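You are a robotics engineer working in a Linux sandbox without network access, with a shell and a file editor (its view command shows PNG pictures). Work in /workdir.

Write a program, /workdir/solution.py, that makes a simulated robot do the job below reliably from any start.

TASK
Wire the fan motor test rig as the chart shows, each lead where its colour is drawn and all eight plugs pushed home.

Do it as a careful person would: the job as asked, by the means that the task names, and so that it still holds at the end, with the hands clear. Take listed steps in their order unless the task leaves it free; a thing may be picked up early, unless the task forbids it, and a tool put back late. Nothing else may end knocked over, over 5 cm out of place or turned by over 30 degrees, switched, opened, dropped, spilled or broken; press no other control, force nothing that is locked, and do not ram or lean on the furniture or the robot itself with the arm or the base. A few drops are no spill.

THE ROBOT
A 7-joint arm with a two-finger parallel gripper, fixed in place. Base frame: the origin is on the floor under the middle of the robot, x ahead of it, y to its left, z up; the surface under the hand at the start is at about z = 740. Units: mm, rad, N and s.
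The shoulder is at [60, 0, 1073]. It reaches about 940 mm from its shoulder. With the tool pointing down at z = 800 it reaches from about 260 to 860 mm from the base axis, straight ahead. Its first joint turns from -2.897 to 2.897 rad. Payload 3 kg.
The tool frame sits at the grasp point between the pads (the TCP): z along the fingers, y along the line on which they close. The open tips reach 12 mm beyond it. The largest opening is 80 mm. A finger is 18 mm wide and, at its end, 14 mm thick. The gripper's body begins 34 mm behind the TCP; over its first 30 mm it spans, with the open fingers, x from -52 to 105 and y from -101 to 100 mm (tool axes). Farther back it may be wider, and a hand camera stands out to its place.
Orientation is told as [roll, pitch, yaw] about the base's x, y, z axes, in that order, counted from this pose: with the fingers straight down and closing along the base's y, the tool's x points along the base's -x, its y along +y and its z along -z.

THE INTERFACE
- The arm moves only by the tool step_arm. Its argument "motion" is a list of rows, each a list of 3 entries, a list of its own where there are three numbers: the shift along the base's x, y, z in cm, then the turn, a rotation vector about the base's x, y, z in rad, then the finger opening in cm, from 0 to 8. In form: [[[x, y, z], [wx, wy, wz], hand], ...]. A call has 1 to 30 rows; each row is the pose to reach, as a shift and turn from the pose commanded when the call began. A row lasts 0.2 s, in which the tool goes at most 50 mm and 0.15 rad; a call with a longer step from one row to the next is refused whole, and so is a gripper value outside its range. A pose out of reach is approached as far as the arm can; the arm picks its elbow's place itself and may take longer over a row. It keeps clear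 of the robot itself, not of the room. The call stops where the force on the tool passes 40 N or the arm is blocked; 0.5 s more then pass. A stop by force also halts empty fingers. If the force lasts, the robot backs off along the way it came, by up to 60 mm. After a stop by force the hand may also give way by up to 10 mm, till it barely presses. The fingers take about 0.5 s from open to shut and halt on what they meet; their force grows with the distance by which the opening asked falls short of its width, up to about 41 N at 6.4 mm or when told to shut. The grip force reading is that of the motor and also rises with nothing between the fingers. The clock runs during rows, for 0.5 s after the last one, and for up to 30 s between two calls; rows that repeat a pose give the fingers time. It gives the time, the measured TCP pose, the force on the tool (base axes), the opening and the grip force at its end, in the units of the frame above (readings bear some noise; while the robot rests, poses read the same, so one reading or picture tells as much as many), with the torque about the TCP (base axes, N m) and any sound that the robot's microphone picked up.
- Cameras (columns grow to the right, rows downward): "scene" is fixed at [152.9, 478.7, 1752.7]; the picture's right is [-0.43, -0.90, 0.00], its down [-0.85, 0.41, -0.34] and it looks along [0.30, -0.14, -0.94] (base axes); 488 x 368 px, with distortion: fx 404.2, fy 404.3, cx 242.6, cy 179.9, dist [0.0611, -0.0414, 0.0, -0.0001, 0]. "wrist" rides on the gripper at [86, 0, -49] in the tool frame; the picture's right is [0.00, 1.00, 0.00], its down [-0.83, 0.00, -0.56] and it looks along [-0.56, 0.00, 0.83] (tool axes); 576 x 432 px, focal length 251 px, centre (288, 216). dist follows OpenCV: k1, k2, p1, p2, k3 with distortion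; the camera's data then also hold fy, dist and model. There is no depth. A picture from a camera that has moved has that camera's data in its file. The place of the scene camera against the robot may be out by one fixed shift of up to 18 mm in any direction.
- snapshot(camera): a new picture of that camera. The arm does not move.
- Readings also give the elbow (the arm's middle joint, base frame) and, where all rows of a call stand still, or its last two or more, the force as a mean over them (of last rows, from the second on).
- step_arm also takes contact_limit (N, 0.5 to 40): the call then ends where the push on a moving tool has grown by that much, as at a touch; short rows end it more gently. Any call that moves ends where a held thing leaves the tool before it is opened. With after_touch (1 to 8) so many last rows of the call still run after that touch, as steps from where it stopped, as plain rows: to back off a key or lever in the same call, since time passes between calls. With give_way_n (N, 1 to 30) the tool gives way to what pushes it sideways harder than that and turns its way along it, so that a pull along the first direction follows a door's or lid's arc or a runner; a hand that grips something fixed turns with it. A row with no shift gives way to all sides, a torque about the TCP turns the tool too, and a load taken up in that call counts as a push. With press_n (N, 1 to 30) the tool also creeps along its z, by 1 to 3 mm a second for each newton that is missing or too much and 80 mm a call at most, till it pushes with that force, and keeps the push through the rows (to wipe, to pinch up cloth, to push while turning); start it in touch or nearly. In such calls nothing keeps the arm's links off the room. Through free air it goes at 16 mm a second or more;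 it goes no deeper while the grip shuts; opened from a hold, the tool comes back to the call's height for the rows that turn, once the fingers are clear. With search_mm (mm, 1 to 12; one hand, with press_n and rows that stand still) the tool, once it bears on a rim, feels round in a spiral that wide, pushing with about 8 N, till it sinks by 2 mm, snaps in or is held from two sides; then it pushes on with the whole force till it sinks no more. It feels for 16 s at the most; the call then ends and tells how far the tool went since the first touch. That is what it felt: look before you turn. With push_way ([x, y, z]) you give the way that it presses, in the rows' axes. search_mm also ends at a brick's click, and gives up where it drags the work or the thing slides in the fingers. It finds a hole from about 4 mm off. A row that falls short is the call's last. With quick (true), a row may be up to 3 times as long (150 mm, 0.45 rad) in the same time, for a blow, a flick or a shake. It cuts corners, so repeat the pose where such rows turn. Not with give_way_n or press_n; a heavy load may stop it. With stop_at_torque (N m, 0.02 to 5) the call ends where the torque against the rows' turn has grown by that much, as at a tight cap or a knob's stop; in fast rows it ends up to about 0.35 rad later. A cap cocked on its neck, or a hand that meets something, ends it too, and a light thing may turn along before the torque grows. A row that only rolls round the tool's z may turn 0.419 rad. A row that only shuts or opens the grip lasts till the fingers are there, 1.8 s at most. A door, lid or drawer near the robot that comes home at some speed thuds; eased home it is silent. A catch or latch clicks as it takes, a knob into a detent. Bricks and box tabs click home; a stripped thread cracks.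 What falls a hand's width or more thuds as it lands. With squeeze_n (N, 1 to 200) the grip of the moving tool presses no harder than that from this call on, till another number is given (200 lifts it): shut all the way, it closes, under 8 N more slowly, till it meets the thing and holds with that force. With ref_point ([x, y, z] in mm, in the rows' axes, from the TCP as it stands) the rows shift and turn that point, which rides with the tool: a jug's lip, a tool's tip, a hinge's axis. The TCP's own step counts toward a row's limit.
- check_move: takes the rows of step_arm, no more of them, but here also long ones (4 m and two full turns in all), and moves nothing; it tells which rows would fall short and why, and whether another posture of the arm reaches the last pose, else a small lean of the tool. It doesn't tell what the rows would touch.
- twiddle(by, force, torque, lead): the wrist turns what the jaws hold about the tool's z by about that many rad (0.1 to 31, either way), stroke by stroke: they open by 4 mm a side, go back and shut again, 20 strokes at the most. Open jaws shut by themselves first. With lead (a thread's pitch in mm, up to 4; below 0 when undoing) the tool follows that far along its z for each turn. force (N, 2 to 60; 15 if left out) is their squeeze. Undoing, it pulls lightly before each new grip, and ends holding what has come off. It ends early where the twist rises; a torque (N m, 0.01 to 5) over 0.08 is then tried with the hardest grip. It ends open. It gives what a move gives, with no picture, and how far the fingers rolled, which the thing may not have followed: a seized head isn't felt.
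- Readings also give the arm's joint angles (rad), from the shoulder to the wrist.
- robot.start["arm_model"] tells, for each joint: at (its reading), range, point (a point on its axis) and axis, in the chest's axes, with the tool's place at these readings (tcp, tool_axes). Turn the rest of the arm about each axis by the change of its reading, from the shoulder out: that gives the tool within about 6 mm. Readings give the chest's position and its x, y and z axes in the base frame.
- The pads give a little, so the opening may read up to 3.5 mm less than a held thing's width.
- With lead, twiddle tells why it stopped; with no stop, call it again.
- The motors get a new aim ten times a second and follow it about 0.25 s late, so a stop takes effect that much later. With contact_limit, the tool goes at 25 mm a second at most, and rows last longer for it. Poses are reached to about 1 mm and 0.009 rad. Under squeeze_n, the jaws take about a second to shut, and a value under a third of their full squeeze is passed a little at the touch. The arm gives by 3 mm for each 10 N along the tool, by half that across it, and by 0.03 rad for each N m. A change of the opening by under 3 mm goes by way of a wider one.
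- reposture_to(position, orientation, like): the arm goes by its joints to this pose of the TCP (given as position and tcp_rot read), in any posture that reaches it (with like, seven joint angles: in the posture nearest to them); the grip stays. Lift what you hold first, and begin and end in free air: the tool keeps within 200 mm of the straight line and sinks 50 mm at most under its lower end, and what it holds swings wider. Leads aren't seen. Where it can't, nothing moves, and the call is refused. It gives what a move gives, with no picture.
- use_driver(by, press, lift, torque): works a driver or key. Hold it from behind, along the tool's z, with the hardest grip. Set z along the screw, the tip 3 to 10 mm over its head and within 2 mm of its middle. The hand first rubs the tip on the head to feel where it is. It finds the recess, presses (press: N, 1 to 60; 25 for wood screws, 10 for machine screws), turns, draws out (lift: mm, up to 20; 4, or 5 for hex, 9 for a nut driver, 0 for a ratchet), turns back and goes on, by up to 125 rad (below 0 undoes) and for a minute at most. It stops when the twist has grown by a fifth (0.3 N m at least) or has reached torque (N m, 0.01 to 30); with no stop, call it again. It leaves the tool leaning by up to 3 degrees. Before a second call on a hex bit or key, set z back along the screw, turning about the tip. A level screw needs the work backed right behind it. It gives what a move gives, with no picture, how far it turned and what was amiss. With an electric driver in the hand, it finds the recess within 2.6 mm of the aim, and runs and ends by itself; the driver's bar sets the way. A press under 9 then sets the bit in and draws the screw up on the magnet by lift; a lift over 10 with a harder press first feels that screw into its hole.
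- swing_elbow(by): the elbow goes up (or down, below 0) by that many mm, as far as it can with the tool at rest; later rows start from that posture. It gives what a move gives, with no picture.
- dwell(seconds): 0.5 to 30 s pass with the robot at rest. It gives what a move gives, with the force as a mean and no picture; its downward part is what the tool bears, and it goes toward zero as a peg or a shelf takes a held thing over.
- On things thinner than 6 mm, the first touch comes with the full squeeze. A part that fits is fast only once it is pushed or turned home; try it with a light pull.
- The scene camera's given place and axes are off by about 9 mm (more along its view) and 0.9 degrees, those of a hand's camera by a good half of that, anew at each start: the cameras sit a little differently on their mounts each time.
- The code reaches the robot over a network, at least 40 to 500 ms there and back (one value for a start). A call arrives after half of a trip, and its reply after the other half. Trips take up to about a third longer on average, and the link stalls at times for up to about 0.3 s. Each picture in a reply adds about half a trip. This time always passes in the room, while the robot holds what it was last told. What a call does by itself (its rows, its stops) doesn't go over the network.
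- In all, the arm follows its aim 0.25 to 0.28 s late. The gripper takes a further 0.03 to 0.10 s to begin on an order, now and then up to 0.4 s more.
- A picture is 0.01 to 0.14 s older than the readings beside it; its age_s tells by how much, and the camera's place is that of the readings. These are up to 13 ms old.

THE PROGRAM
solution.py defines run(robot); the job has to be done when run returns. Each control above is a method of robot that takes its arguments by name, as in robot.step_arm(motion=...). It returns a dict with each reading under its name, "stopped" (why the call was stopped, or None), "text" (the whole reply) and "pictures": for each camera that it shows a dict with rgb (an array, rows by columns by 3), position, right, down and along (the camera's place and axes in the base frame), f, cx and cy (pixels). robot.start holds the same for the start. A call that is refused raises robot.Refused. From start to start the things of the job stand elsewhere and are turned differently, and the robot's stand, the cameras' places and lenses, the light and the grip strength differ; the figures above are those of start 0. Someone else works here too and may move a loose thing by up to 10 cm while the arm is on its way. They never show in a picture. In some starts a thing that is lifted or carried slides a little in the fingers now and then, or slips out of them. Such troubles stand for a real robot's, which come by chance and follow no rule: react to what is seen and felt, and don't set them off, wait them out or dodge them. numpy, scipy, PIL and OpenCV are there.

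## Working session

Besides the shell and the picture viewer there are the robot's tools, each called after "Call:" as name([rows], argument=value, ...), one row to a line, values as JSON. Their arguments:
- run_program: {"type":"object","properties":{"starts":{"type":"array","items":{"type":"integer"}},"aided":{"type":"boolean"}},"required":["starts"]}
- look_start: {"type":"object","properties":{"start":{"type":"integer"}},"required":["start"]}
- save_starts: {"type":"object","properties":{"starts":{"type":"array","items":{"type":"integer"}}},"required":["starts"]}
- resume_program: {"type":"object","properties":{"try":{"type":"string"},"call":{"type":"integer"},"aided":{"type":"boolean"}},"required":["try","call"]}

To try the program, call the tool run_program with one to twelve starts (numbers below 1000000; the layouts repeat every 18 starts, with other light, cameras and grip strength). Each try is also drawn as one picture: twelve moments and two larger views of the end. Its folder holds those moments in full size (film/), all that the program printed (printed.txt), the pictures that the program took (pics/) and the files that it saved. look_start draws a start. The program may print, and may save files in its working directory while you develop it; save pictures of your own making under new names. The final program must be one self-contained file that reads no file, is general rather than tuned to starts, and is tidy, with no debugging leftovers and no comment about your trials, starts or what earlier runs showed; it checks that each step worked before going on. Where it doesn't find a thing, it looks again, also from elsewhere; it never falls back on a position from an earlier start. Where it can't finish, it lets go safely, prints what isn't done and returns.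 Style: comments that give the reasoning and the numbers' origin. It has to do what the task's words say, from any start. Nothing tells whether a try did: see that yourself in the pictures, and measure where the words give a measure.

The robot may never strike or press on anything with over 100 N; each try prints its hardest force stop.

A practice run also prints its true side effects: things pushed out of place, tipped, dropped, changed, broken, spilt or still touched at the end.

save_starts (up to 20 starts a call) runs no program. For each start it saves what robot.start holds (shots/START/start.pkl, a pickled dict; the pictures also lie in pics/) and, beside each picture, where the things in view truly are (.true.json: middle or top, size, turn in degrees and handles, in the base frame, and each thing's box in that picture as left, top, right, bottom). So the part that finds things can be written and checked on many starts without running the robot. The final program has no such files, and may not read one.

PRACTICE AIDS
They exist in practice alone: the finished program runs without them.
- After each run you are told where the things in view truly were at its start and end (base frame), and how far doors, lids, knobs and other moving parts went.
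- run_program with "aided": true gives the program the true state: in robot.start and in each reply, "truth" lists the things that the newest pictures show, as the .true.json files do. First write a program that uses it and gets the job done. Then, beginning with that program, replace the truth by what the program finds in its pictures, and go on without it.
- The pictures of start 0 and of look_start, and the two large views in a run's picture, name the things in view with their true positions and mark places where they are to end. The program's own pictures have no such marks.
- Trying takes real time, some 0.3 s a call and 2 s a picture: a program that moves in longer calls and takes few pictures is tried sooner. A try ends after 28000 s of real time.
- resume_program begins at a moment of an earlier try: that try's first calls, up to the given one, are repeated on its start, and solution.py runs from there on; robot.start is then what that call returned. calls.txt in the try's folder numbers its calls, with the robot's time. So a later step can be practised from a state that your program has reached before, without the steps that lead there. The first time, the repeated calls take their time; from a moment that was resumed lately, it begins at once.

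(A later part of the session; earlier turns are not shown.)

View /workdir/v/a.png

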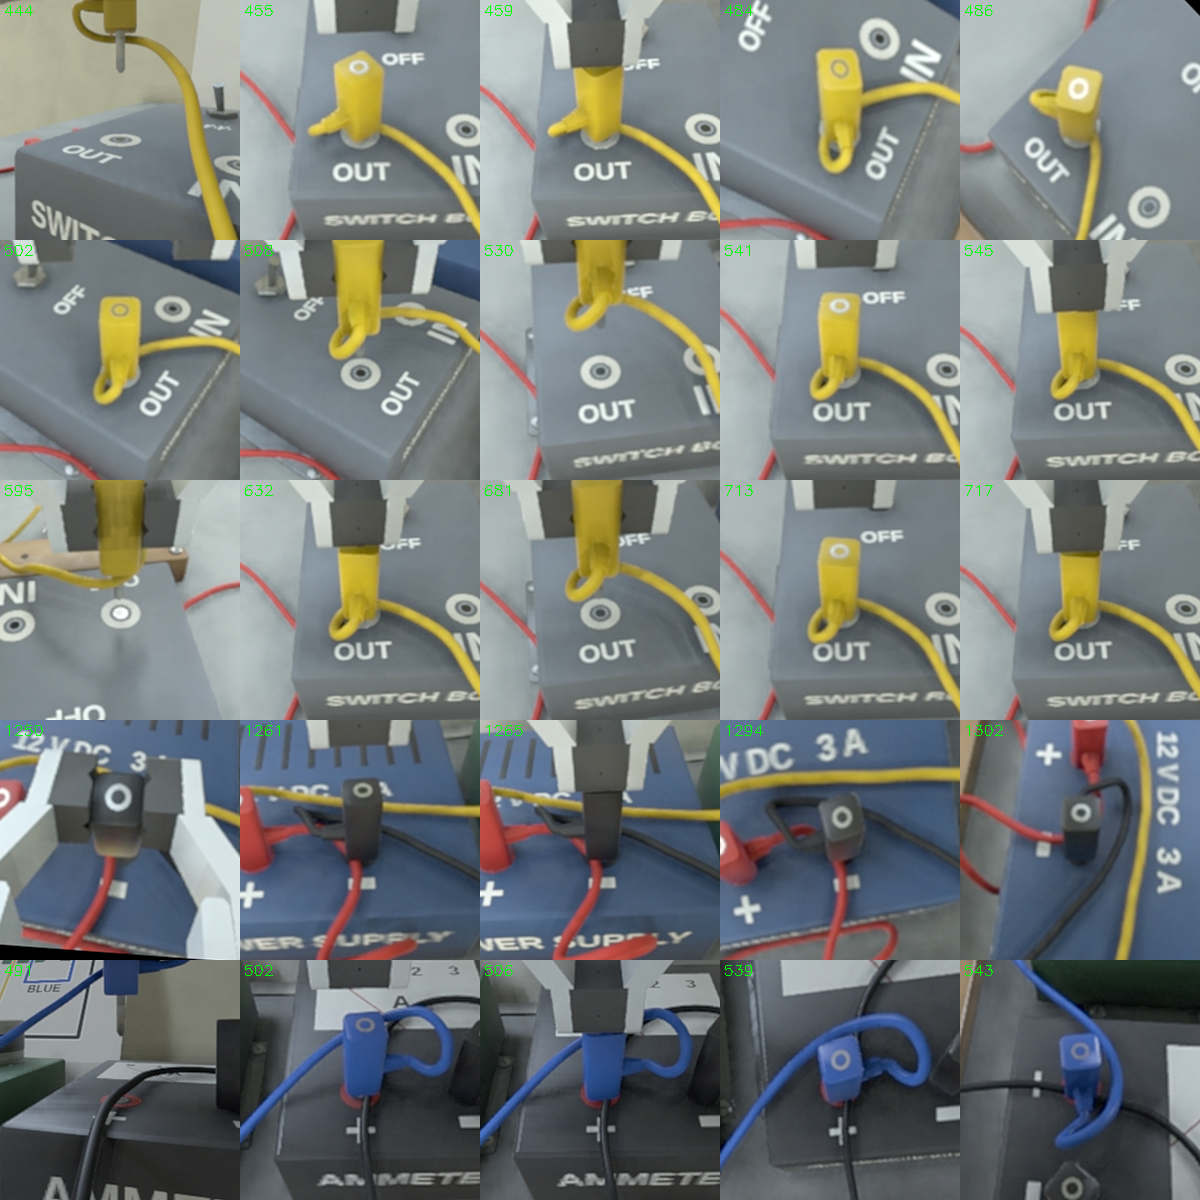

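```bash
cd /workdir && wc -l src/*.py && cat build.sh && cat src/a_base.py src/b_rig.py
```

```text
    96 src/a_base.py
   136 src/b_rig.py
   179 src/c_sight.py
    41 src/c_wiring.py
   246 src/d_plug.py
    86 src/e_cable.py
   170 src/f_arm.py
   151 src/g_room.py
   313 src/h_plan.py
   513 src/i_job.py
   123 src/z_debug.py
  2054 total
#!/bin/bash
cd /workdir
python - "$@" <<'P'
import glob,sys
files=sorted(glob.glob('src/[a-y]_*.py'))+[f if f!='debug' else 'src/z_debug.py' for f in sys.argv[1:]]
open('solution.py','w').write('\n\n'.join(open(f).read().rstrip('\n')+'\n' for f in files))
P
python -c "import ast;ast.parse(open('solution.py').read())" && wc -l solution.py
from collections import Counter
from functools import cache
from itertools import product, takewhile
from types import SimpleNamespace

import cv2
import numpy as np
from scipy import ndimage
from scipy.optimize import least_squares
from scipy.sparse import csgraph
from scipy.spatial import cKDTree
from scipy.spatial.transform import Rotation

UP = np.array([0.0, 0.0, 1.0])
TOOL_DOWN = np.diag([-1.0, 1.0, -1.0])     # the tool's axes at tcp_rot = 0
TABLE_Z = 740.0                            # from the task; refined with the rig


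def unit(v):
    v = np.asarray(v, float)
    return v / (np.linalg.norm(v, axis=-1, keepdims=True) + 1e-12)


# The hand camera in the tool's frame, as the task gives it.
CAMERA_AT = np.array([86.0, 0.0, -49.0])
CAMERA_AXES = unit([[0, 1, 0], [-0.827, 0, -0.562], [-0.562, 0, 0.827]]).T


def turn(vector):
    return Rotation.from_rotvec(vector).as_matrix()


def turn_of(matrix):
    return Rotation.from_matrix(matrix).as_rotvec()


def yawed(angle):
    return turn(np.multiply.outer(angle, UP))


def tool_axes(heading, pitch=0.0):
    """Tool axes; at heading 0 the camera is on the robot's side, and pitch > 0 lifts it."""
    return yawed(heading) @ turn(np.multiply.outer(pitch, [0, 1, 0])) @ TOOL_DOWN


class View:
    """A picture with its camera's pose (columns of R: right, down, along)."""

    def __init__(self, picture):
        self.rgb = np.ascontiguousarray(picture["rgb"][..., :3], np.uint8)
        axes = np.array([picture[k] for k in ("right", "down", "along")], float).T
        u, _, vt = np.linalg.svd(axes)
        self.told = (u @ vt, np.array(picture["position"], float))
        self.R, self.t = self.told
        # Pixel centres lie at half numbers in the given cx and cy.
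        self.K = np.array([[picture["f"], 0, picture["cx"] - 0.5],
                           [0, picture.get("fy", picture["f"]), picture["cy"] - 0.5], [0, 0, 1]])
        if picture.get("dist") is not None:
            self.rgb = cv2.undistort(self.rgb, self.K, np.array(picture["dist"], float))
        self.size = self.rgb.shape[1::-1]

    def place(self, mount, rig):
        """Apply the mount's error (turn, shift) and go into the rig's frame."""
        R, t = rig.R.T @ self.told[0], rig.R.T @ (self.told[1] - rig.t)
        self.R, self.t = R @ turn(mount[:3]), t + R @ mount[3:]
        # The told pose is steadier than the TCP's reading, so the tool is taken from it.
        self.tool_R = R @ CAMERA_AXES.T
        self.tool_p = t - self.tool_R @ CAMERA_AT
        return self

    def project(self, points):
        c = (np.asarray(points, float) - self.t) @ self.R @ self.K.T
        return c[..., :2] / np.maximum(c[..., 2:], 1e-3)

    def depth(self, points):
        return (np.asarray(points, float) - self.t) @ self.R[:, 2]

    def rays(self, pixels):
        pixels = np.asarray(pixels, float)
        xy = (pixels - self.K[:2, 2]) / self.K[[0, 1], [0, 1]]
        return np.concatenate([xy, np.ones_like(xy[..., :1])], -1) @ self.R.T

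    def flatten(self, image, origin, col_step, row_step, size, border=0):
        """Resample an image of this view on a plane's grid (size: columns, rows)."""
        H = self.K @ self.R.T @ np.column_stack([col_step, row_step, origin - self.t])
        out = cv2.warpPerspective(image, H, size, flags=cv2.INTER_LINEAR | cv2.WARP_INVERSE_MAP,
                                  borderValue=(border,) * 4)
        if min(H[2] @ [c, r, 1] for c in (0, size[0]) for r in (0, size[1])) < 1:
            behind = H[2, 0] * np.arange(size[0]) + H[2, 1] * np.arange(size[1])[:, None] + H[2, 2] < 1
            out[behind] = border
        return out


def ramp(value, low, high):
    """0 at low, 1 at high, straight between."""
    return np.clip((value - low) / (high - low), 0, 1)
# The rig in its own frame: origin on the table below the middle of the row of
# sockets, x towards the chart, y to the left. All sizes were triangulated from
# hand camera pictures of the rig.
BOX_TOP, RAIL_TOP = 52.0, 22.0
BOX_X = (-32.0, 107.0)
BOX_Y = {"switch": (181.0, 283.0), "supply": (5.0, 155.0), "motor": (-131.0, -21.0),
         "meter": (-283.0, -169.0)}
RAIL_X, RAIL_Y = (-103.0, -67.0), (-310.0, 310.0)
SOCKET_Y = (255.0, 209.0, 103.0, 57.0, -53.0, -99.0, -203.0, -249.0)
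SOCKET_NAMES = ("switch OUT", "switch IN", "supply +", "supply -", "motor +", "motor -", "ammeter +", "ammeter -")
HOLE_X, HOLE_Y = -85.0, (276.0, 204.0, 116.0, 44.0, -44.0, -116.0, -204.0, -276.0)


class Rig:
    def __init__(self, x, y, z, heading):
        self.pose = np.array([x, y, z, heading], float)
        self.R, self.t = yawed(heading), self.pose[:3]

    def to_base(self, points):
        return np.asarray(points, float) @ self.R.T + self.t


def rig_colours(rgb):
    """How much each pixel looks like the blue box, the green box and the rail."""
    r, g, b = np.log(cv2.GaussianBlur(rgb.astype("f4"), (0, 0), 0.7) + 8).transpose(2, 0, 1)
    blue = np.clip((np.minimum(b - r, 2 * (b - g)) - 0.35) / 0.2, 0, 1)
    green = np.clip((np.minimum(g - r, 2 * (g - b)) - 0.15) / 0.15, 0, 1)
    wood = np.clip((np.minimum(2 * (r - g), r - b) - 0.25) / 0.2, 0, 1) * (g - b > 0.12)
    return [c.astype("f4") for c in (blue, green, wood)]


def match_rig(view, centre, reach, headings, cell):
    """Best (score 0..1, Rig) for the two coloured boxes and the rail in a view."""
    colours = rig_colours(view.rgb)
    parts = [(BOX_TOP, BOX_X, BOX_Y["supply"], 30), (BOX_TOP, BOX_X, BOX_Y["motor"], 30),
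             (RAIL_TOP, RAIL_X, RAIL_Y, 30)]
    half = int((reach + 360) / cell)
    inner = int(reach / cell)
    best = (-1.0, None)
    for heading in headings:
        R = yawed(heading)
        score = 0
        for colour, (z, xs, ys, rim) in zip(colours, parts):
            middle = R @ [np.mean(xs), np.mean(ys), z] + [centre[0], centre[1], TABLE_Z]
            flat = view.flatten(colour, middle - half * cell * (R[:, 0] + R[:, 1]),
                                cell * R[:, 0], cell * R[:, 1], (2 * half + 1,) * 2)
            small = [int(np.ptp(s) / cell / 2) * 2 + 1 for s in (xs, ys)]
            large = [s + 2 * int(rim / cell) for s in small]
            inside = cv2.boxFilter(flat, -1, tuple(small), normalize=False)
            around = cv2.boxFilter(flat, -1, tuple(large), normalize=False) - inside
            fit = inside / np.prod(small) - around / (np.prod(large) - np.prod(small))
            score = score + fit[half - inner:half + inner + 1, half - inner:half + inner + 1] / 3
        row, col = np.unravel_index(np.argmax(score), score.shape)
        if score[row, col] > best[0]:
            x, y, _ = R @ [(col - inner) * cell, (row - inner) * cell, 0]
            best = (float(score[row, col]), Rig(centre[0] + x, centre[1] + y, TABLE_Z, heading))
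    return best


def spot_rig(view):
    """Search the arm's whole reach coarsely, then finely round the best fit."""
    _, rig = match_rig(view, (0, 0), 900, np.radians(np.arange(0, 360, 3)), 10.0)
    return match_rig(view, rig.t, 40, rig.pose[3] + np.radians(np.arange(-4, 4.1, 0.5)), 2.0)


MARKS = np.array([(0, y, BOX_TOP) for y in SOCKET_Y] + [(HOLE_X, y, RAIL_TOP) for y in HOLE_Y])
RING_RADIUS, HOLE_RADIUS = 8.7, 2.5        # a socket's printed ring; a hole in the rail


def find_mark(view, index, point, reach):
    """Pixel of the round mark near a point (rig frame), or None if it isn't plain."""
    socket = index < len(SOCKET_Y)
    radius, cell = (RING_RADIUS, 0.5) if socket else (HOLE_RADIUS, 0.35)
    pixel = view.project(point)
    if not ((pixel > 15) & (pixel < np.array(view.size) - 15)).all() or unit(view.t - point)[2] < 0.45:
        return None
    rim, free = int(radius / cell) + 6, int(reach / cell)
    corner = point - [(rim + free) * cell, (rim + free) * cell, 0]
    flat = view.flatten(view.rgb, corner, [cell, 0, 0], [0, cell, 0], (2 * (rim + free) + 1,) * 2)
    flat = np.log(cv2.GaussianBlur(flat.astype("f4"), (0, 0), 1.0) + 15)
    gx, gy = (cv2.Sobel(flat, -1, *d) / 8 / cell for d in ((1, 0), (0, 1)))
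    dy, dx = np.mgrid[-rim:rim + 1, -rim:rim + 1] * cell
    r = np.hypot(dx, dy) + 1e-6
    ring = np.exp(-0.5 * ((r - radius) / 0.5) ** 2)
    # The colour step across the circle, in four quarters: a true mark has the
    # same step in all of them, a cable or a letter only in some.
    steps = []
    for quarter in ((dx >= 0) & (dy > 0), (dx > 0) & (dy <= 0), (dx <= 0) & (dy < 0), (dx < 0) & (dy >= 0)):
        k = ring * quarter / (ring * quarter).sum() / r
        step = cv2.filter2D(gx, -1, (k * dx).astype("f4")) + cv2.filter2D(gy, -1, (k * dy).astype("f4"))
        steps.append(step[rim:-rim, rim:-rim])
    mean = np.mean(steps, 0)
    strength = np.linalg.norm(mean, axis=-1) if socket else mean.sum(-1) / np.sqrt(3)
    weakest = np.min([(s * unit(mean)).sum(-1) for s in steps], 0)
    even = np.where(weakest > 0.5 * np.abs(strength), strength, 0)
    row, col = np.unravel_index(np.argmax(even), even.shape)
    if even[row, col] < 0.1 or min(row, col) < 1 or max(row, col) >= 2 * free:
        return None
    peak = []
    for a, b, c in (strength[row, col - 1:col + 2], strength[row - 1:row + 2, col]):
        if b < max(a, c):
            return None
        peak.append(0.5 * (a - c) / (a - 2 * b + c))
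    return view.project(point + cell * np.array([col + peak[0] - free, row + peak[1] - free, 0]))


def calibrate(views, rig, mount):
    """Fit the rig's pose and the hand camera's mount to the marks in the views.

    Returns (rig, mount, number of marks that agree within half a pixel)."""
    agree = 0
    for reach in (21.0, 12.0, 3.0):
        seen = [(k, i, find_mark(view.place(mount, rig), i, mark, reach))
                for k, view in enumerate(views) for i, mark in enumerate(MARKS)]
        seen = [(k, i, *pixel) for k, i, pixel in seen if pixel is not None]
        if len(seen) < 8:
            return rig, mount, 0
        seen = np.array(seen)
        which, index = seen[:, 0].astype(int), seen[:, 1].astype(int)

        def misses(x):
            out, trial = np.zeros((len(seen), 2)), Rig(*x[6:])
            for k in np.unique(which):
                pick = which == k
                out[pick] = views[k].place(x[:6], trial).project(MARKS[index[pick]]) - seen[pick, 2:]
            # The task gives the mount's error as some 5 mm and 0.01 rad.
            return np.r_[out.ravel(), 0.3 * x[:6] / [0.01, 0.01, 0.01, 5, 5, 5]]

        x = np.r_[mount, rig.pose]
        for loss, scale in (("soft_l1", 0.5), ("cauchy", 0.3)):
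            x = least_squares(misses, x, loss=loss, f_scale=scale, x_scale="jac").x
        mount, rig = x[:6], Rig(*x[6:])
        agree = int((np.abs(misses(x)[:-6]).reshape(-1, 2).max(1) < 0.5).sum())
    for view in views:
        view.place(mount, rig)
    return rig, mount, agree
```

```bash
cd /workdir && cat src/h_plan.py
```

```text
PLUG_OPENING, CABLE_OPENING = 28.0, 16.0   # some 6 mm of play on either side
SOCKETS = MARKS[:len(SOCKET_Y)]
BERTH_X = -170.0                           # a finger's span from the rail, and well short of the table's edge
BERTHS = lattice([BERTH_X, BERTH_X - 22], np.arange(-340, 341, 20), [HALF[2]])
HEADINGS = np.radians(np.arange(0, 360, 15))
PIN = np.array([1.0, 0.0, 0.0])
PIN_DOWN = np.array([[0.0, 1.0, 0.0], [0.0, 0.0, -1.0], [-1.0, 0.0, 0.0]])


def make_hold(down, slant, place, lift):
    """The tool's pose in the frame of a plug that it holds by two sides.

    The fingers point to the face "down", at the angle "slant" to the pin (above 0 with the
    camera on the pin's side). The TCP is "place" along the plug and "lift" off its axis."""
    x, z = np.sin(slant) * PIN - np.cos(slant) * down, np.cos(slant) * PIN + np.sin(slant) * down
    return place * PIN - lift * down * np.copysign(1, slant), np.column_stack([x, np.cross(z, x), z])


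def slant_of(hold):
    return np.arctan2(hold[1][0, 0], hold[1][0, 2])


def make_holds():
    """All holds worth trying, as arrays of place, axes, cost and kind (face and slant)."""
    pad, holds = lattice(np.arange(-8.5, 9), [0], np.arange(-8.5, 12)), []
    kinds = product(range(4), np.radians([0, 15, 30, 45, 55, 90, 135, 160, -15, -30, -45, -60, -68, -76, -100, -145, -160]))
    for (kind, (face, slant)), place, lift in product(enumerate(kinds), (-14, -12, -10, -8.5, -5, -2, 2, 6),
                                                      (0, 3, 5, 6.2, 7.5, 8.8, 10.2)):
        p, R = make_hold(turn(face * np.pi / 2 * PIN)[:, 2], slant, place, lift)
        covered = posed(pad, p, R)
        area = (np.abs(covered) < HALF).all(1).sum()
        to_sleeve = np.hypot(covered[:, 0] - SLEEVE_X, covered[:, 2]).min() if face % 2 == 0 else np.inf
        # The gripper's body begins 34 mm behind the TCP; the pin has to stay clear of it.
        behind = (p - (HALF[0] + PIN_LENGTH) * PIN) @ R[:, 2]
        if area >= 90 and to_sleeve > 5.5 and behind < 31 and (place < 0 or abs(slant) > 2):
            holds.append((p, R, ramp(area, 220, 60) + 0.2 * ramp(to_sleeve, 8, 5), kind))
    return [np.array(column) for column in zip(*holds)]


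HOLD_P, HOLD_R, HOLD_COST, HOLD_KIND = make_holds()
# Beyond these slants, the hand's body or its camera meets the rig before the plug is home.
SLANTS_TO_INSERT = np.radians([-77, 56])


def carried(centres, frames, hold):
    """The tool's poses that put a plug, held thus, at these poses."""
    return centres + (frames @ hold[0][..., None])[..., 0], frames @ hold[1]


def cheapest(steps):
    return min((step for step in steps if step and step.cost < np.inf), key=lambda step: step.cost, default=None)


def charged(step, charge, **more):
    return step and SimpleNamespace(**{**vars(step), "cost": step.cost + charge, **more})


class Planner:
    """Rates grasps and places in the scene as last seen. A cost of 1 is a fair risk."""

    def __init__(self, arm, scene, wiring, failures, detours):
        self.arm, self.scene, self.wiring, self.failures, self.detours = arm, scene, wiring, failures, detours
        self.firm, self.soft = scene.firm(), scene.soft()
        self.prospects = cache(self.prospects)

    def free_sockets(self, colour):
        return [socket for socket in self.wiring[colour] if socket not in self.scene.seated]

    def anchored(self, end):
        """Whether the lead's other plug is in its socket."""
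        return len(self.free_sockets(end.colour)) == 1

    def heading(self, p, R):
        return self.arm.angles(p, R)[0]

    def pose_cost(self, p, R, opening, firm):
        """Infinite where the hand would hit something or can't reach."""
        fingers, body = firm.clearance(p, R, opening)
        strain = np.maximum(self.arm.strain(p, R), self.arm.strain(p + 60 * UP, R))
        pressed = -self.soft.above(posed(BODY, p, R)).min(-1)
        tight = firm.above(posed(finger_points(opening), p, R), wide=True).min(-1) < -2
        cost = strain + 0.5 * ramp(body, 15, 4) + 0.5 * ramp(pressed, 0, 30) + 0.6 * tight
        return np.where((fingers > 0.8) & (body > 4) & (strain < 1), cost, np.inf)

    def failed_here(self, p, R):
        """A charge for each earlier failure with much the same pose."""
        return sum(ramp(np.linalg.norm(p - q, axis=-1), 40, 10) * (0.3 + ramp((R * S).sum((-1, -2)), 2.6, 2.95))
                   for q, S in self.failures)

    # ----- steps that take hold of a plug

    def grasp_cost(self, p, R, firm):
        """For poses that take a plug or let it go. A forearm that is turned over makes for long ways."""
        return (self.pose_cost(p, R, PLUG_OPENING, firm) + self.failed_here(p, R)
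                + 1.5 * ramp(np.abs(self.arm.forearm_roll(p, R)), 0.8, 1.8))

    def grasps(self, plug, firm):
        """The best grasp of each kind. A plug that is rolled may end up held by two edges."""
        level = (np.arctan2(plug.R[2, 2], plug.R[2, 1]) + np.pi / 4) % (np.pi / 2) - np.pi / 4
        rolls = [-0.42, -0.21, 0, 0.21, 0.42] if abs(plug.axis[2]) > 0.7 else np.unique([0, level / 2, level])
        hold, roll = lattice(np.arange(len(HOLD_P)), rolls).T
        hold = hold.astype(int)
        p, R = carried(plug.centre, plug.R @ turn(np.outer(roll, PIN)), (HOLD_P[hold], HOLD_R[hold]))
        fit = (R[:, 2, 2] < -0.6) & (np.abs(R[:, 2, 1]) < 0.35)
        fit[fit] = firm.above(posed(finger_points(PLUG_OPENING)[::4], p[fit], R[fit])).min(-1) > 0
        if not fit.any():
            return []
        p, R, hold, roll = p[fit], R[fit], hold[fit], roll[fit]
        cables = sum(self.soft.brushed(posed(finger_points(opening), p, R)) for opening in (0, PLUG_OPENING))
        cost = (HOLD_COST[hold] + 0.7 * ramp(np.abs(roll), 0, 0.5) + 4 * cables + self.grasp_cost(p, R, firm)
                + 0.5 * ramp(plug.quality, 0.55, 0.45))
        order = np.argsort(cost)
        return [SimpleNamespace(cost=cost[k], colour=plug.colour, plug=plug, at=plug.centre,
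                                p=p[k], R=R[k], hold=(HOLD_P[hold[k]], HOLD_R[hold[k]]))
                for k in order[np.unique(HOLD_KIND[hold[order]], return_index=True)[1]] if cost[k] < np.inf]

    def seats(self, hold, socket, firm, heading):
        """Poses of the tool with the plug home in this socket, the best first."""
        frames = yawed(np.radians(np.arange(0, 360, 6))) @ PIN_DOWN
        p, R = carried(SOCKETS[socket] + HALF[0] * UP, frames, hold)
        # The cable should leave towards the front, not across a socket that is still free, and
        # be twisted little. A leaning hand has most room if it comes straight from the front.
        ways = frames[:, :, 1]
        cost = (self.pose_cost(p, R, PLUG_OPENING, firm) + (3 if socket in self.scene.pinched else 0.6) * (1 + ways[:, 0])
                + 0.3 * np.abs(self.heading(p, R) - heading) + np.hypot(R[:, 0, 2], R[:, 1, 2]) - R[:, 0, 2])
        for other in set(range(len(SOCKETS))) - {socket, *self.scene.seated}:
            apart = SOCKETS[other] - SOCKETS[socket]
            cost += (np.linalg.norm(apart) < 60) * ramp(ways @ unit(apart) + 0.5 * ways[:, 0], 0.3, 1.0)
        return [SimpleNamespace(cost=cost[k], p=p[k], R=R[k], frame=frames[k])
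                for k in np.argsort(cost) if cost[k] < np.inf]

    def socket_for(self, end):
        """The socket for a loose end: of two, the one on its side, or the one that isn't covered."""
        def cost(socket):
            # A taut lead would drag its other plug over the rail.
            return (2 * ramp(np.linalg.norm(end.other - SOCKETS[socket]), 0.75 * LEAD_LENGTH, LEAD_LENGTH)
                    + 0.5 * ((end.at[1] > end.other[1]) != (socket == min(self.wiring[end.colour])))
                    + self.scene.covered(socket, but=end.colour) + 5 * self.scene.taken(socket, but=end.plug))
        return min(self.free_sockets(end.colour), key=cost)

    def plug_steps(self, end):
        """What can be done by each grasp of an end's plug."""
        plug, socket, steps = end.plug, self.socket_for(end), []
        firm = self.scene.firm(but=plug)
        charge = ramp(plug.sure, 0.7, 0.2) + self.scene.covered(socket, but=plug.colour)
        free = not self.scene.taken(socket, but=plug)
        for grasp in self.grasps(plug, firm):
            slant = slant_of(grasp.hold)
            # A plug that stands pin up is best laid down once its lead can be drawn taut.
            upturned = ramp(abs(slant), 1.8, 2.8) * (0.4 if self.anchored(end) else 2)
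            steps.append(charged(grasp, self.detour(end) - 0.7 + upturned, kind="lay_out", end=end))
            if free and SLANTS_TO_INSERT[0] < slant < SLANTS_TO_INSERT[1]:
                steps += [charged(grasp, charge + 0.4 * seat.cost + 0.25 * abs(slant), kind="connect", end=end, socket=socket)
                          for seat in self.seats(grasp.hold, socket, firm, self.heading(grasp.p, grasp.R))[:1]]
        return steps

    def detour(self, end):
        """The charge for a step that only brings a plug into the open; it grows while that doesn't help."""
        return 3.2 + 0.5 * self.detours[end.colour]

    def spot_cost(self, spots, end):
        """How fit places on the open table are for the plug at this end."""
        cost = np.abs(spots[:, 1] - 0.7 * SOCKET_Y[self.socket_for(end)] - 0.3 * end.at[1]) / 250
        for plug in self.scene.loose:
            if plug is not end.plug:
                cost += 2 * ramp(np.linalg.norm(spots - plug.centre, axis=1), 110, 45)
        for name, points in self.scene.clouds.items():
            if name != end.colour and len(points):
                cost += 1.3 * ramp(cKDTree(points[:, :2]).query(spots[:, :2])[0], 45, 12)
        # A slack lead coils up over its plug; a taut one drags its other end, or pulls at a socket.
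        stretch = np.linalg.norm(spots - end.other, axis=1) / LEAD_LENGTH
        return cost + ramp(stretch, 0.6, 0.25) + ramp(stretch, 0.7, 0.9) * (10 if self.anchored(end) else 1)

    def prospects(self, socket, quarter):
        """The likely cost of connecting a plug that lies on one of its four sides, by berth and heading."""
        centres = np.repeat(BERTHS, len(HEADINGS), 0)
        frames = np.tile(yawed(HEADINGS) @ turn(quarter * np.pi / 2 * PIN), (len(BERTHS), 1, 1))
        cost = np.full(len(centres), 5.0)
        for slant in np.radians([-76, -68, 45, 55]):
            hold = make_hold(-np.sign(slant) * frames[0, 2], slant, -12, 8.8)
            p, R = carried(centres, frames, hold)
            for seat in self.seats(hold, socket, self.firm, np.pi * (slant < 0))[:1]:
                cost = np.minimum(cost, self.grasp_cost(p + UP, R, self.firm) + 0.4 * seat.cost + 0.25 * abs(slant))
        # Once the plug is let go, its cable turns it by up to some 30 degrees.
        return ndimage.uniform_filter1d(cost.reshape(len(BERTHS), -1), 5, mode="wrap")

    def berths(self, step):
        """Poses of the tool that lay the held plug on the open table, where it is easy to take."""
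        end, pitches = step.end, np.radians([-30, -15, 0, 25, 45, 65])
        # A plug that is let go with its pin up may stay standing on its tail.
        rises = -np.cos(slant_of(step.hold) + pitches)
        pitches = pitches[np.argsort(np.abs(rises + 0.15))[:3]]
        berth, heading, pitch = lattice(np.arange(len(BERTHS)), HEADINGS, pitches).T
        berth, R = berth.astype(int), tool_axes(heading, pitch)
        frames, spots = R @ step.hold[1].T, BERTHS[berth]
        p = carried(spots * [1, 1, 0] - np.outer((frames[:, 2] @ PLUG_POINTS.T).min(1), UP), frames, step.hold)[0]
        fingers, body = FIXED.clearance(p, R, PLUG_OPENING)
        drop = np.maximum(np.maximum(3 - fingers, 8 - body), 0)
        p, pins = p + np.outer(drop, UP), frames[:, :, 0]
        quarter = np.round(np.arctan2(frames[:, 2, 1], frames[:, 2, 2]) / (np.pi / 2)).astype(int) % 4
        way = np.round(np.arctan2(pins[:, 1], pins[:, 0]) / HEADINGS[1]).astype(int) % len(HEADINGS)
        socket = self.socket_for(end)
        cost = np.select([quarter == k for k in np.unique(quarter)], [self.prospects(socket, k)[berth, way] for k in np.unique(quarter)])
        # The cable turns the plug least if it leaves towards its other end, and isn't under it.
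        near = end.cable.beads[(end.along > 35) & (end.along < 90)]
        stem = unit((near.mean(0) - end.plug.centre) @ end.plug.R) if len(near) else np.array([0, 1, 0])
        # A lead keeps its bends, and they bring the plug back to the same attitude. Drawn taut, it loses them.
        taut = self.anchored(end) and (end.plug.axis[2] > 0.5 or self.detours[end.colour] > 3)
        if taut:
            stem, far = 2 * unit([1, 0.5, 0]), end.other + LEAD_LENGTH * unit(spots - end.other)
            cost += 3 * ramp(np.abs(far[:, 1]), 330, 400) + 3 * ramp(far[:, 0], -320, -400)
        cost += 0.5 * (1 - (frames @ stem * unit(end.other - spots)).sum(1)) + 2 * ramp(frames[:, 2, 1], -0.3, -0.8)
        cost += (self.spot_cost(BERTHS, end)[berth] + 1.5 * np.abs(pins[:, 2] + 0.15) + 3 * ramp(pins[:, 2], 0.2, 0.7)
                 + 0.25 * np.abs(self.heading(p, R) - self.heading(step.p, step.R)) + 0.4 * np.abs(pitch)
                 + np.where(drop < 32, drop / 25, np.inf) + self.grasp_cost(p + 2 * UP, R, self.firm))
        return [SimpleNamespace(cost=cost[k], p=p[k], R=R[k], taut=taut) for k in np.argsort(cost)[:12] if cost[k] < np.inf]

    # ----- steps that take hold of a cable

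    def loose_ends(self, colour):
        """Each loose end of a lead: where it is last seen, how much cable may be hidden
        beyond that, where the other end is, and its plug if that has been made out."""
        plugs = [plug for plug in self.scene.all_plugs() if plug.colour == colour and plug.known]
        cable = Cable(self.scene.clouds[colour], plugs)
        if not plugs and not len(cable.beads):
            return []
        outlets = [plug.outlet for plug in plugs] or [cable.one_end()]
        along, (point, way), length = cable.trace(*outlets)
        if len(plugs) == 2:
            length += np.linalg.norm(point - outlets[1][0])
            hidden = 0
        else:
            outlets.append((point, -way))
            hidden = np.clip((LEAD_LENGTH - length) * (1 if plugs else 0.6), 15, 170)
        ends = []
        for k, plug in enumerate((plugs + [None, None])[:2]):
            if plug not in self.scene.seated.values() and (plug or length):
                ends.append(SimpleNamespace(colour=colour, cable=cable, plug=plug, at=outlets[k][0],
                                            other=outlets[1 - k][0], hidden=0 if plug else hidden, length=length,
                                            along=np.abs(along - k * length)))
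        return ends

    def fetch(self, end, near=None):
        """The best way to lift an end out by its cable and lay it on the open table."""
        cable, hang = end.cable, end.along + end.hidden
        usable = (hang > 22) & (hang < LEAD_LENGTH - 90) & (cable.girth < 3.2)
        if near is not None:
            usable &= np.linalg.norm(cable.beads - near, axis=1) < 45
        if not usable.any():
            return None
        bead, turned, pitch = lattice(np.flatnonzero(usable), np.radians([-25, 0, 25, 155, 180, 205]),
                                      np.radians([0, 25])).T
        bead = bead.astype(int)
        at, way, hang = cable.beads[bead], cable.ways[bead], hang[bead]
        at[:, 2] = np.maximum(at[:, 2], ground(at) + 2)
        R = tool_axes(np.arctan2(way[:, 1], way[:, 0]) + turned, pitch)
        # The cable should lie 10 mm above the fingertips, as far as what is under them allows.
        p = at - 2 * R[:, :, 2]
        fingers, body = self.firm.clearance(p, R, CABLE_OPENING)
        rise = np.maximum(np.maximum(0.9 - fingers, 4.1 - body), 0)
        p = p + rise[:, None] * UP
        strangers = self.scene.soft([colour for colour in COLOURS if colour != end.colour])
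        cost = (0.8 * ramp(rise, 5, 9) + np.where(rise > 10.5, np.inf, 0) + np.abs(hang - 60) / 120
                + np.abs(np.sin(turned)) + 0.7 * pitch + ramp(cable.girth[bead], 2.2, 3.2) + way[:, 2] ** 2
                + 2 * cable.crowded(end.along)[bead] + 8 * strangers.brushed(posed(finger_points(0), p, R))
                + 3 * self.soft.brushed(posed(finger_points(CABLE_OPENING + 2), p, R))
                + self.pose_cost(p, R, CABLE_OPENING, self.firm) + self.failed_here(p, R))
        k = np.argmin(cost)
        step = SimpleNamespace(cost=cost[k], kind="fetch", colour=end.colour, end=end, at=at[k], p=p[k], R=R[k],
                               hang=hang[k], tether=LEAD_LENGTH + 100)
        if self.anchored(end):
            # The rest of the lead keeps the hand near its socket; bends use up some of it.
            step.tether = max(0.85 * (end.length - end.along[bead[k]]), np.linalg.norm(step.at - end.other), 110)
        # The first 70 mm of cable are stiff enough to keep the plug off to one side. What is
        # longer dangles, so the hand then comes down on a slant, towards the other end.
        aside = ((end.plug.centre if end.plug else end.at) - step.at) * [1, 1, 0] * ramp(step.hang, 170, 70)
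        aside *= min(1, 55 / (np.linalg.norm(aside) + 1))
        x, y, side = lattice([BERTH_X], np.arange(-340, 341, 20), [-1, 1]).T
        spots = np.column_stack([x, y, np.zeros(len(x))])
        rests = spots - aside + np.outer(side, [0, max(step.hang - 70, 0), 0])
        cost = self.spot_cost(spots, end) + 0.6 * (side * (end.other[1] - y) < 0) + 5 * ramp(np.abs(rests[:, 1]), 330, 370)
        step.spot, step.rest = spots[np.argmin(cost)] - aside, rests[np.argmin(cost)]
        return step

    # ----- choosing

    def step_for(self, end, near=None):
        """The best step for one loose end."""
        steps = sorted(self.plug_steps(end) if end.plug else [], key=lambda step: step.cost)
        step = cheapest(steps)
        if not step or step.cost > self.detour(end):
            # Fetching doesn't turn a plug, so it is of little use to one that is in the open already.
            in_the_open = ramp(end.plug.centre[0], -120, -140) * ramp(end.plug.centre[0], -240, -220) if step else 0
            step = cheapest([step, charged(self.fetch(end, near), self.detour(end) + 1.2 * in_the_open)])
        if step and step.kind == "lay_out" and near is not None:
            # The grasp decides how the plug can be laid down.
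            step = cheapest(charged(grasp, 0.7 * berth.cost) for grasp in [s for s in steps if s.kind == "lay_out"][:6]
                            for berth in self.berths(grasp)[:1])
        # The lead on top goes first, or it would be dragged along. A plug that stands on its pin
        # falls as soon as a lead near it is moved, and one at the table's edge may go over.
        standing = step and step.kind == "connect" and end.plug.axis[2] < -0.9
        return charged(step, 1.0 * self.scene.buried(end.colour, end.cable.beads[end.along < 280])
                       - 1.0 * bool(standing) - 1.0 * ramp(end.at[0], -225, -265))

    def choose(self, like=None):
        """The next step; or, after a closer look, the best one for the same end."""
        steps = []
        for colour in [like.colour] if like else COLOURS:
            ends = self.loose_ends(colour) if self.free_sockets(colour) else []
            if like:
                ends = sorted(ends, key=lambda end: np.linalg.norm(end.at - like.end.at))[:1]
            steps += [self.step_for(end, like and like.at) for end in ends]
        return cheapest(steps)
```

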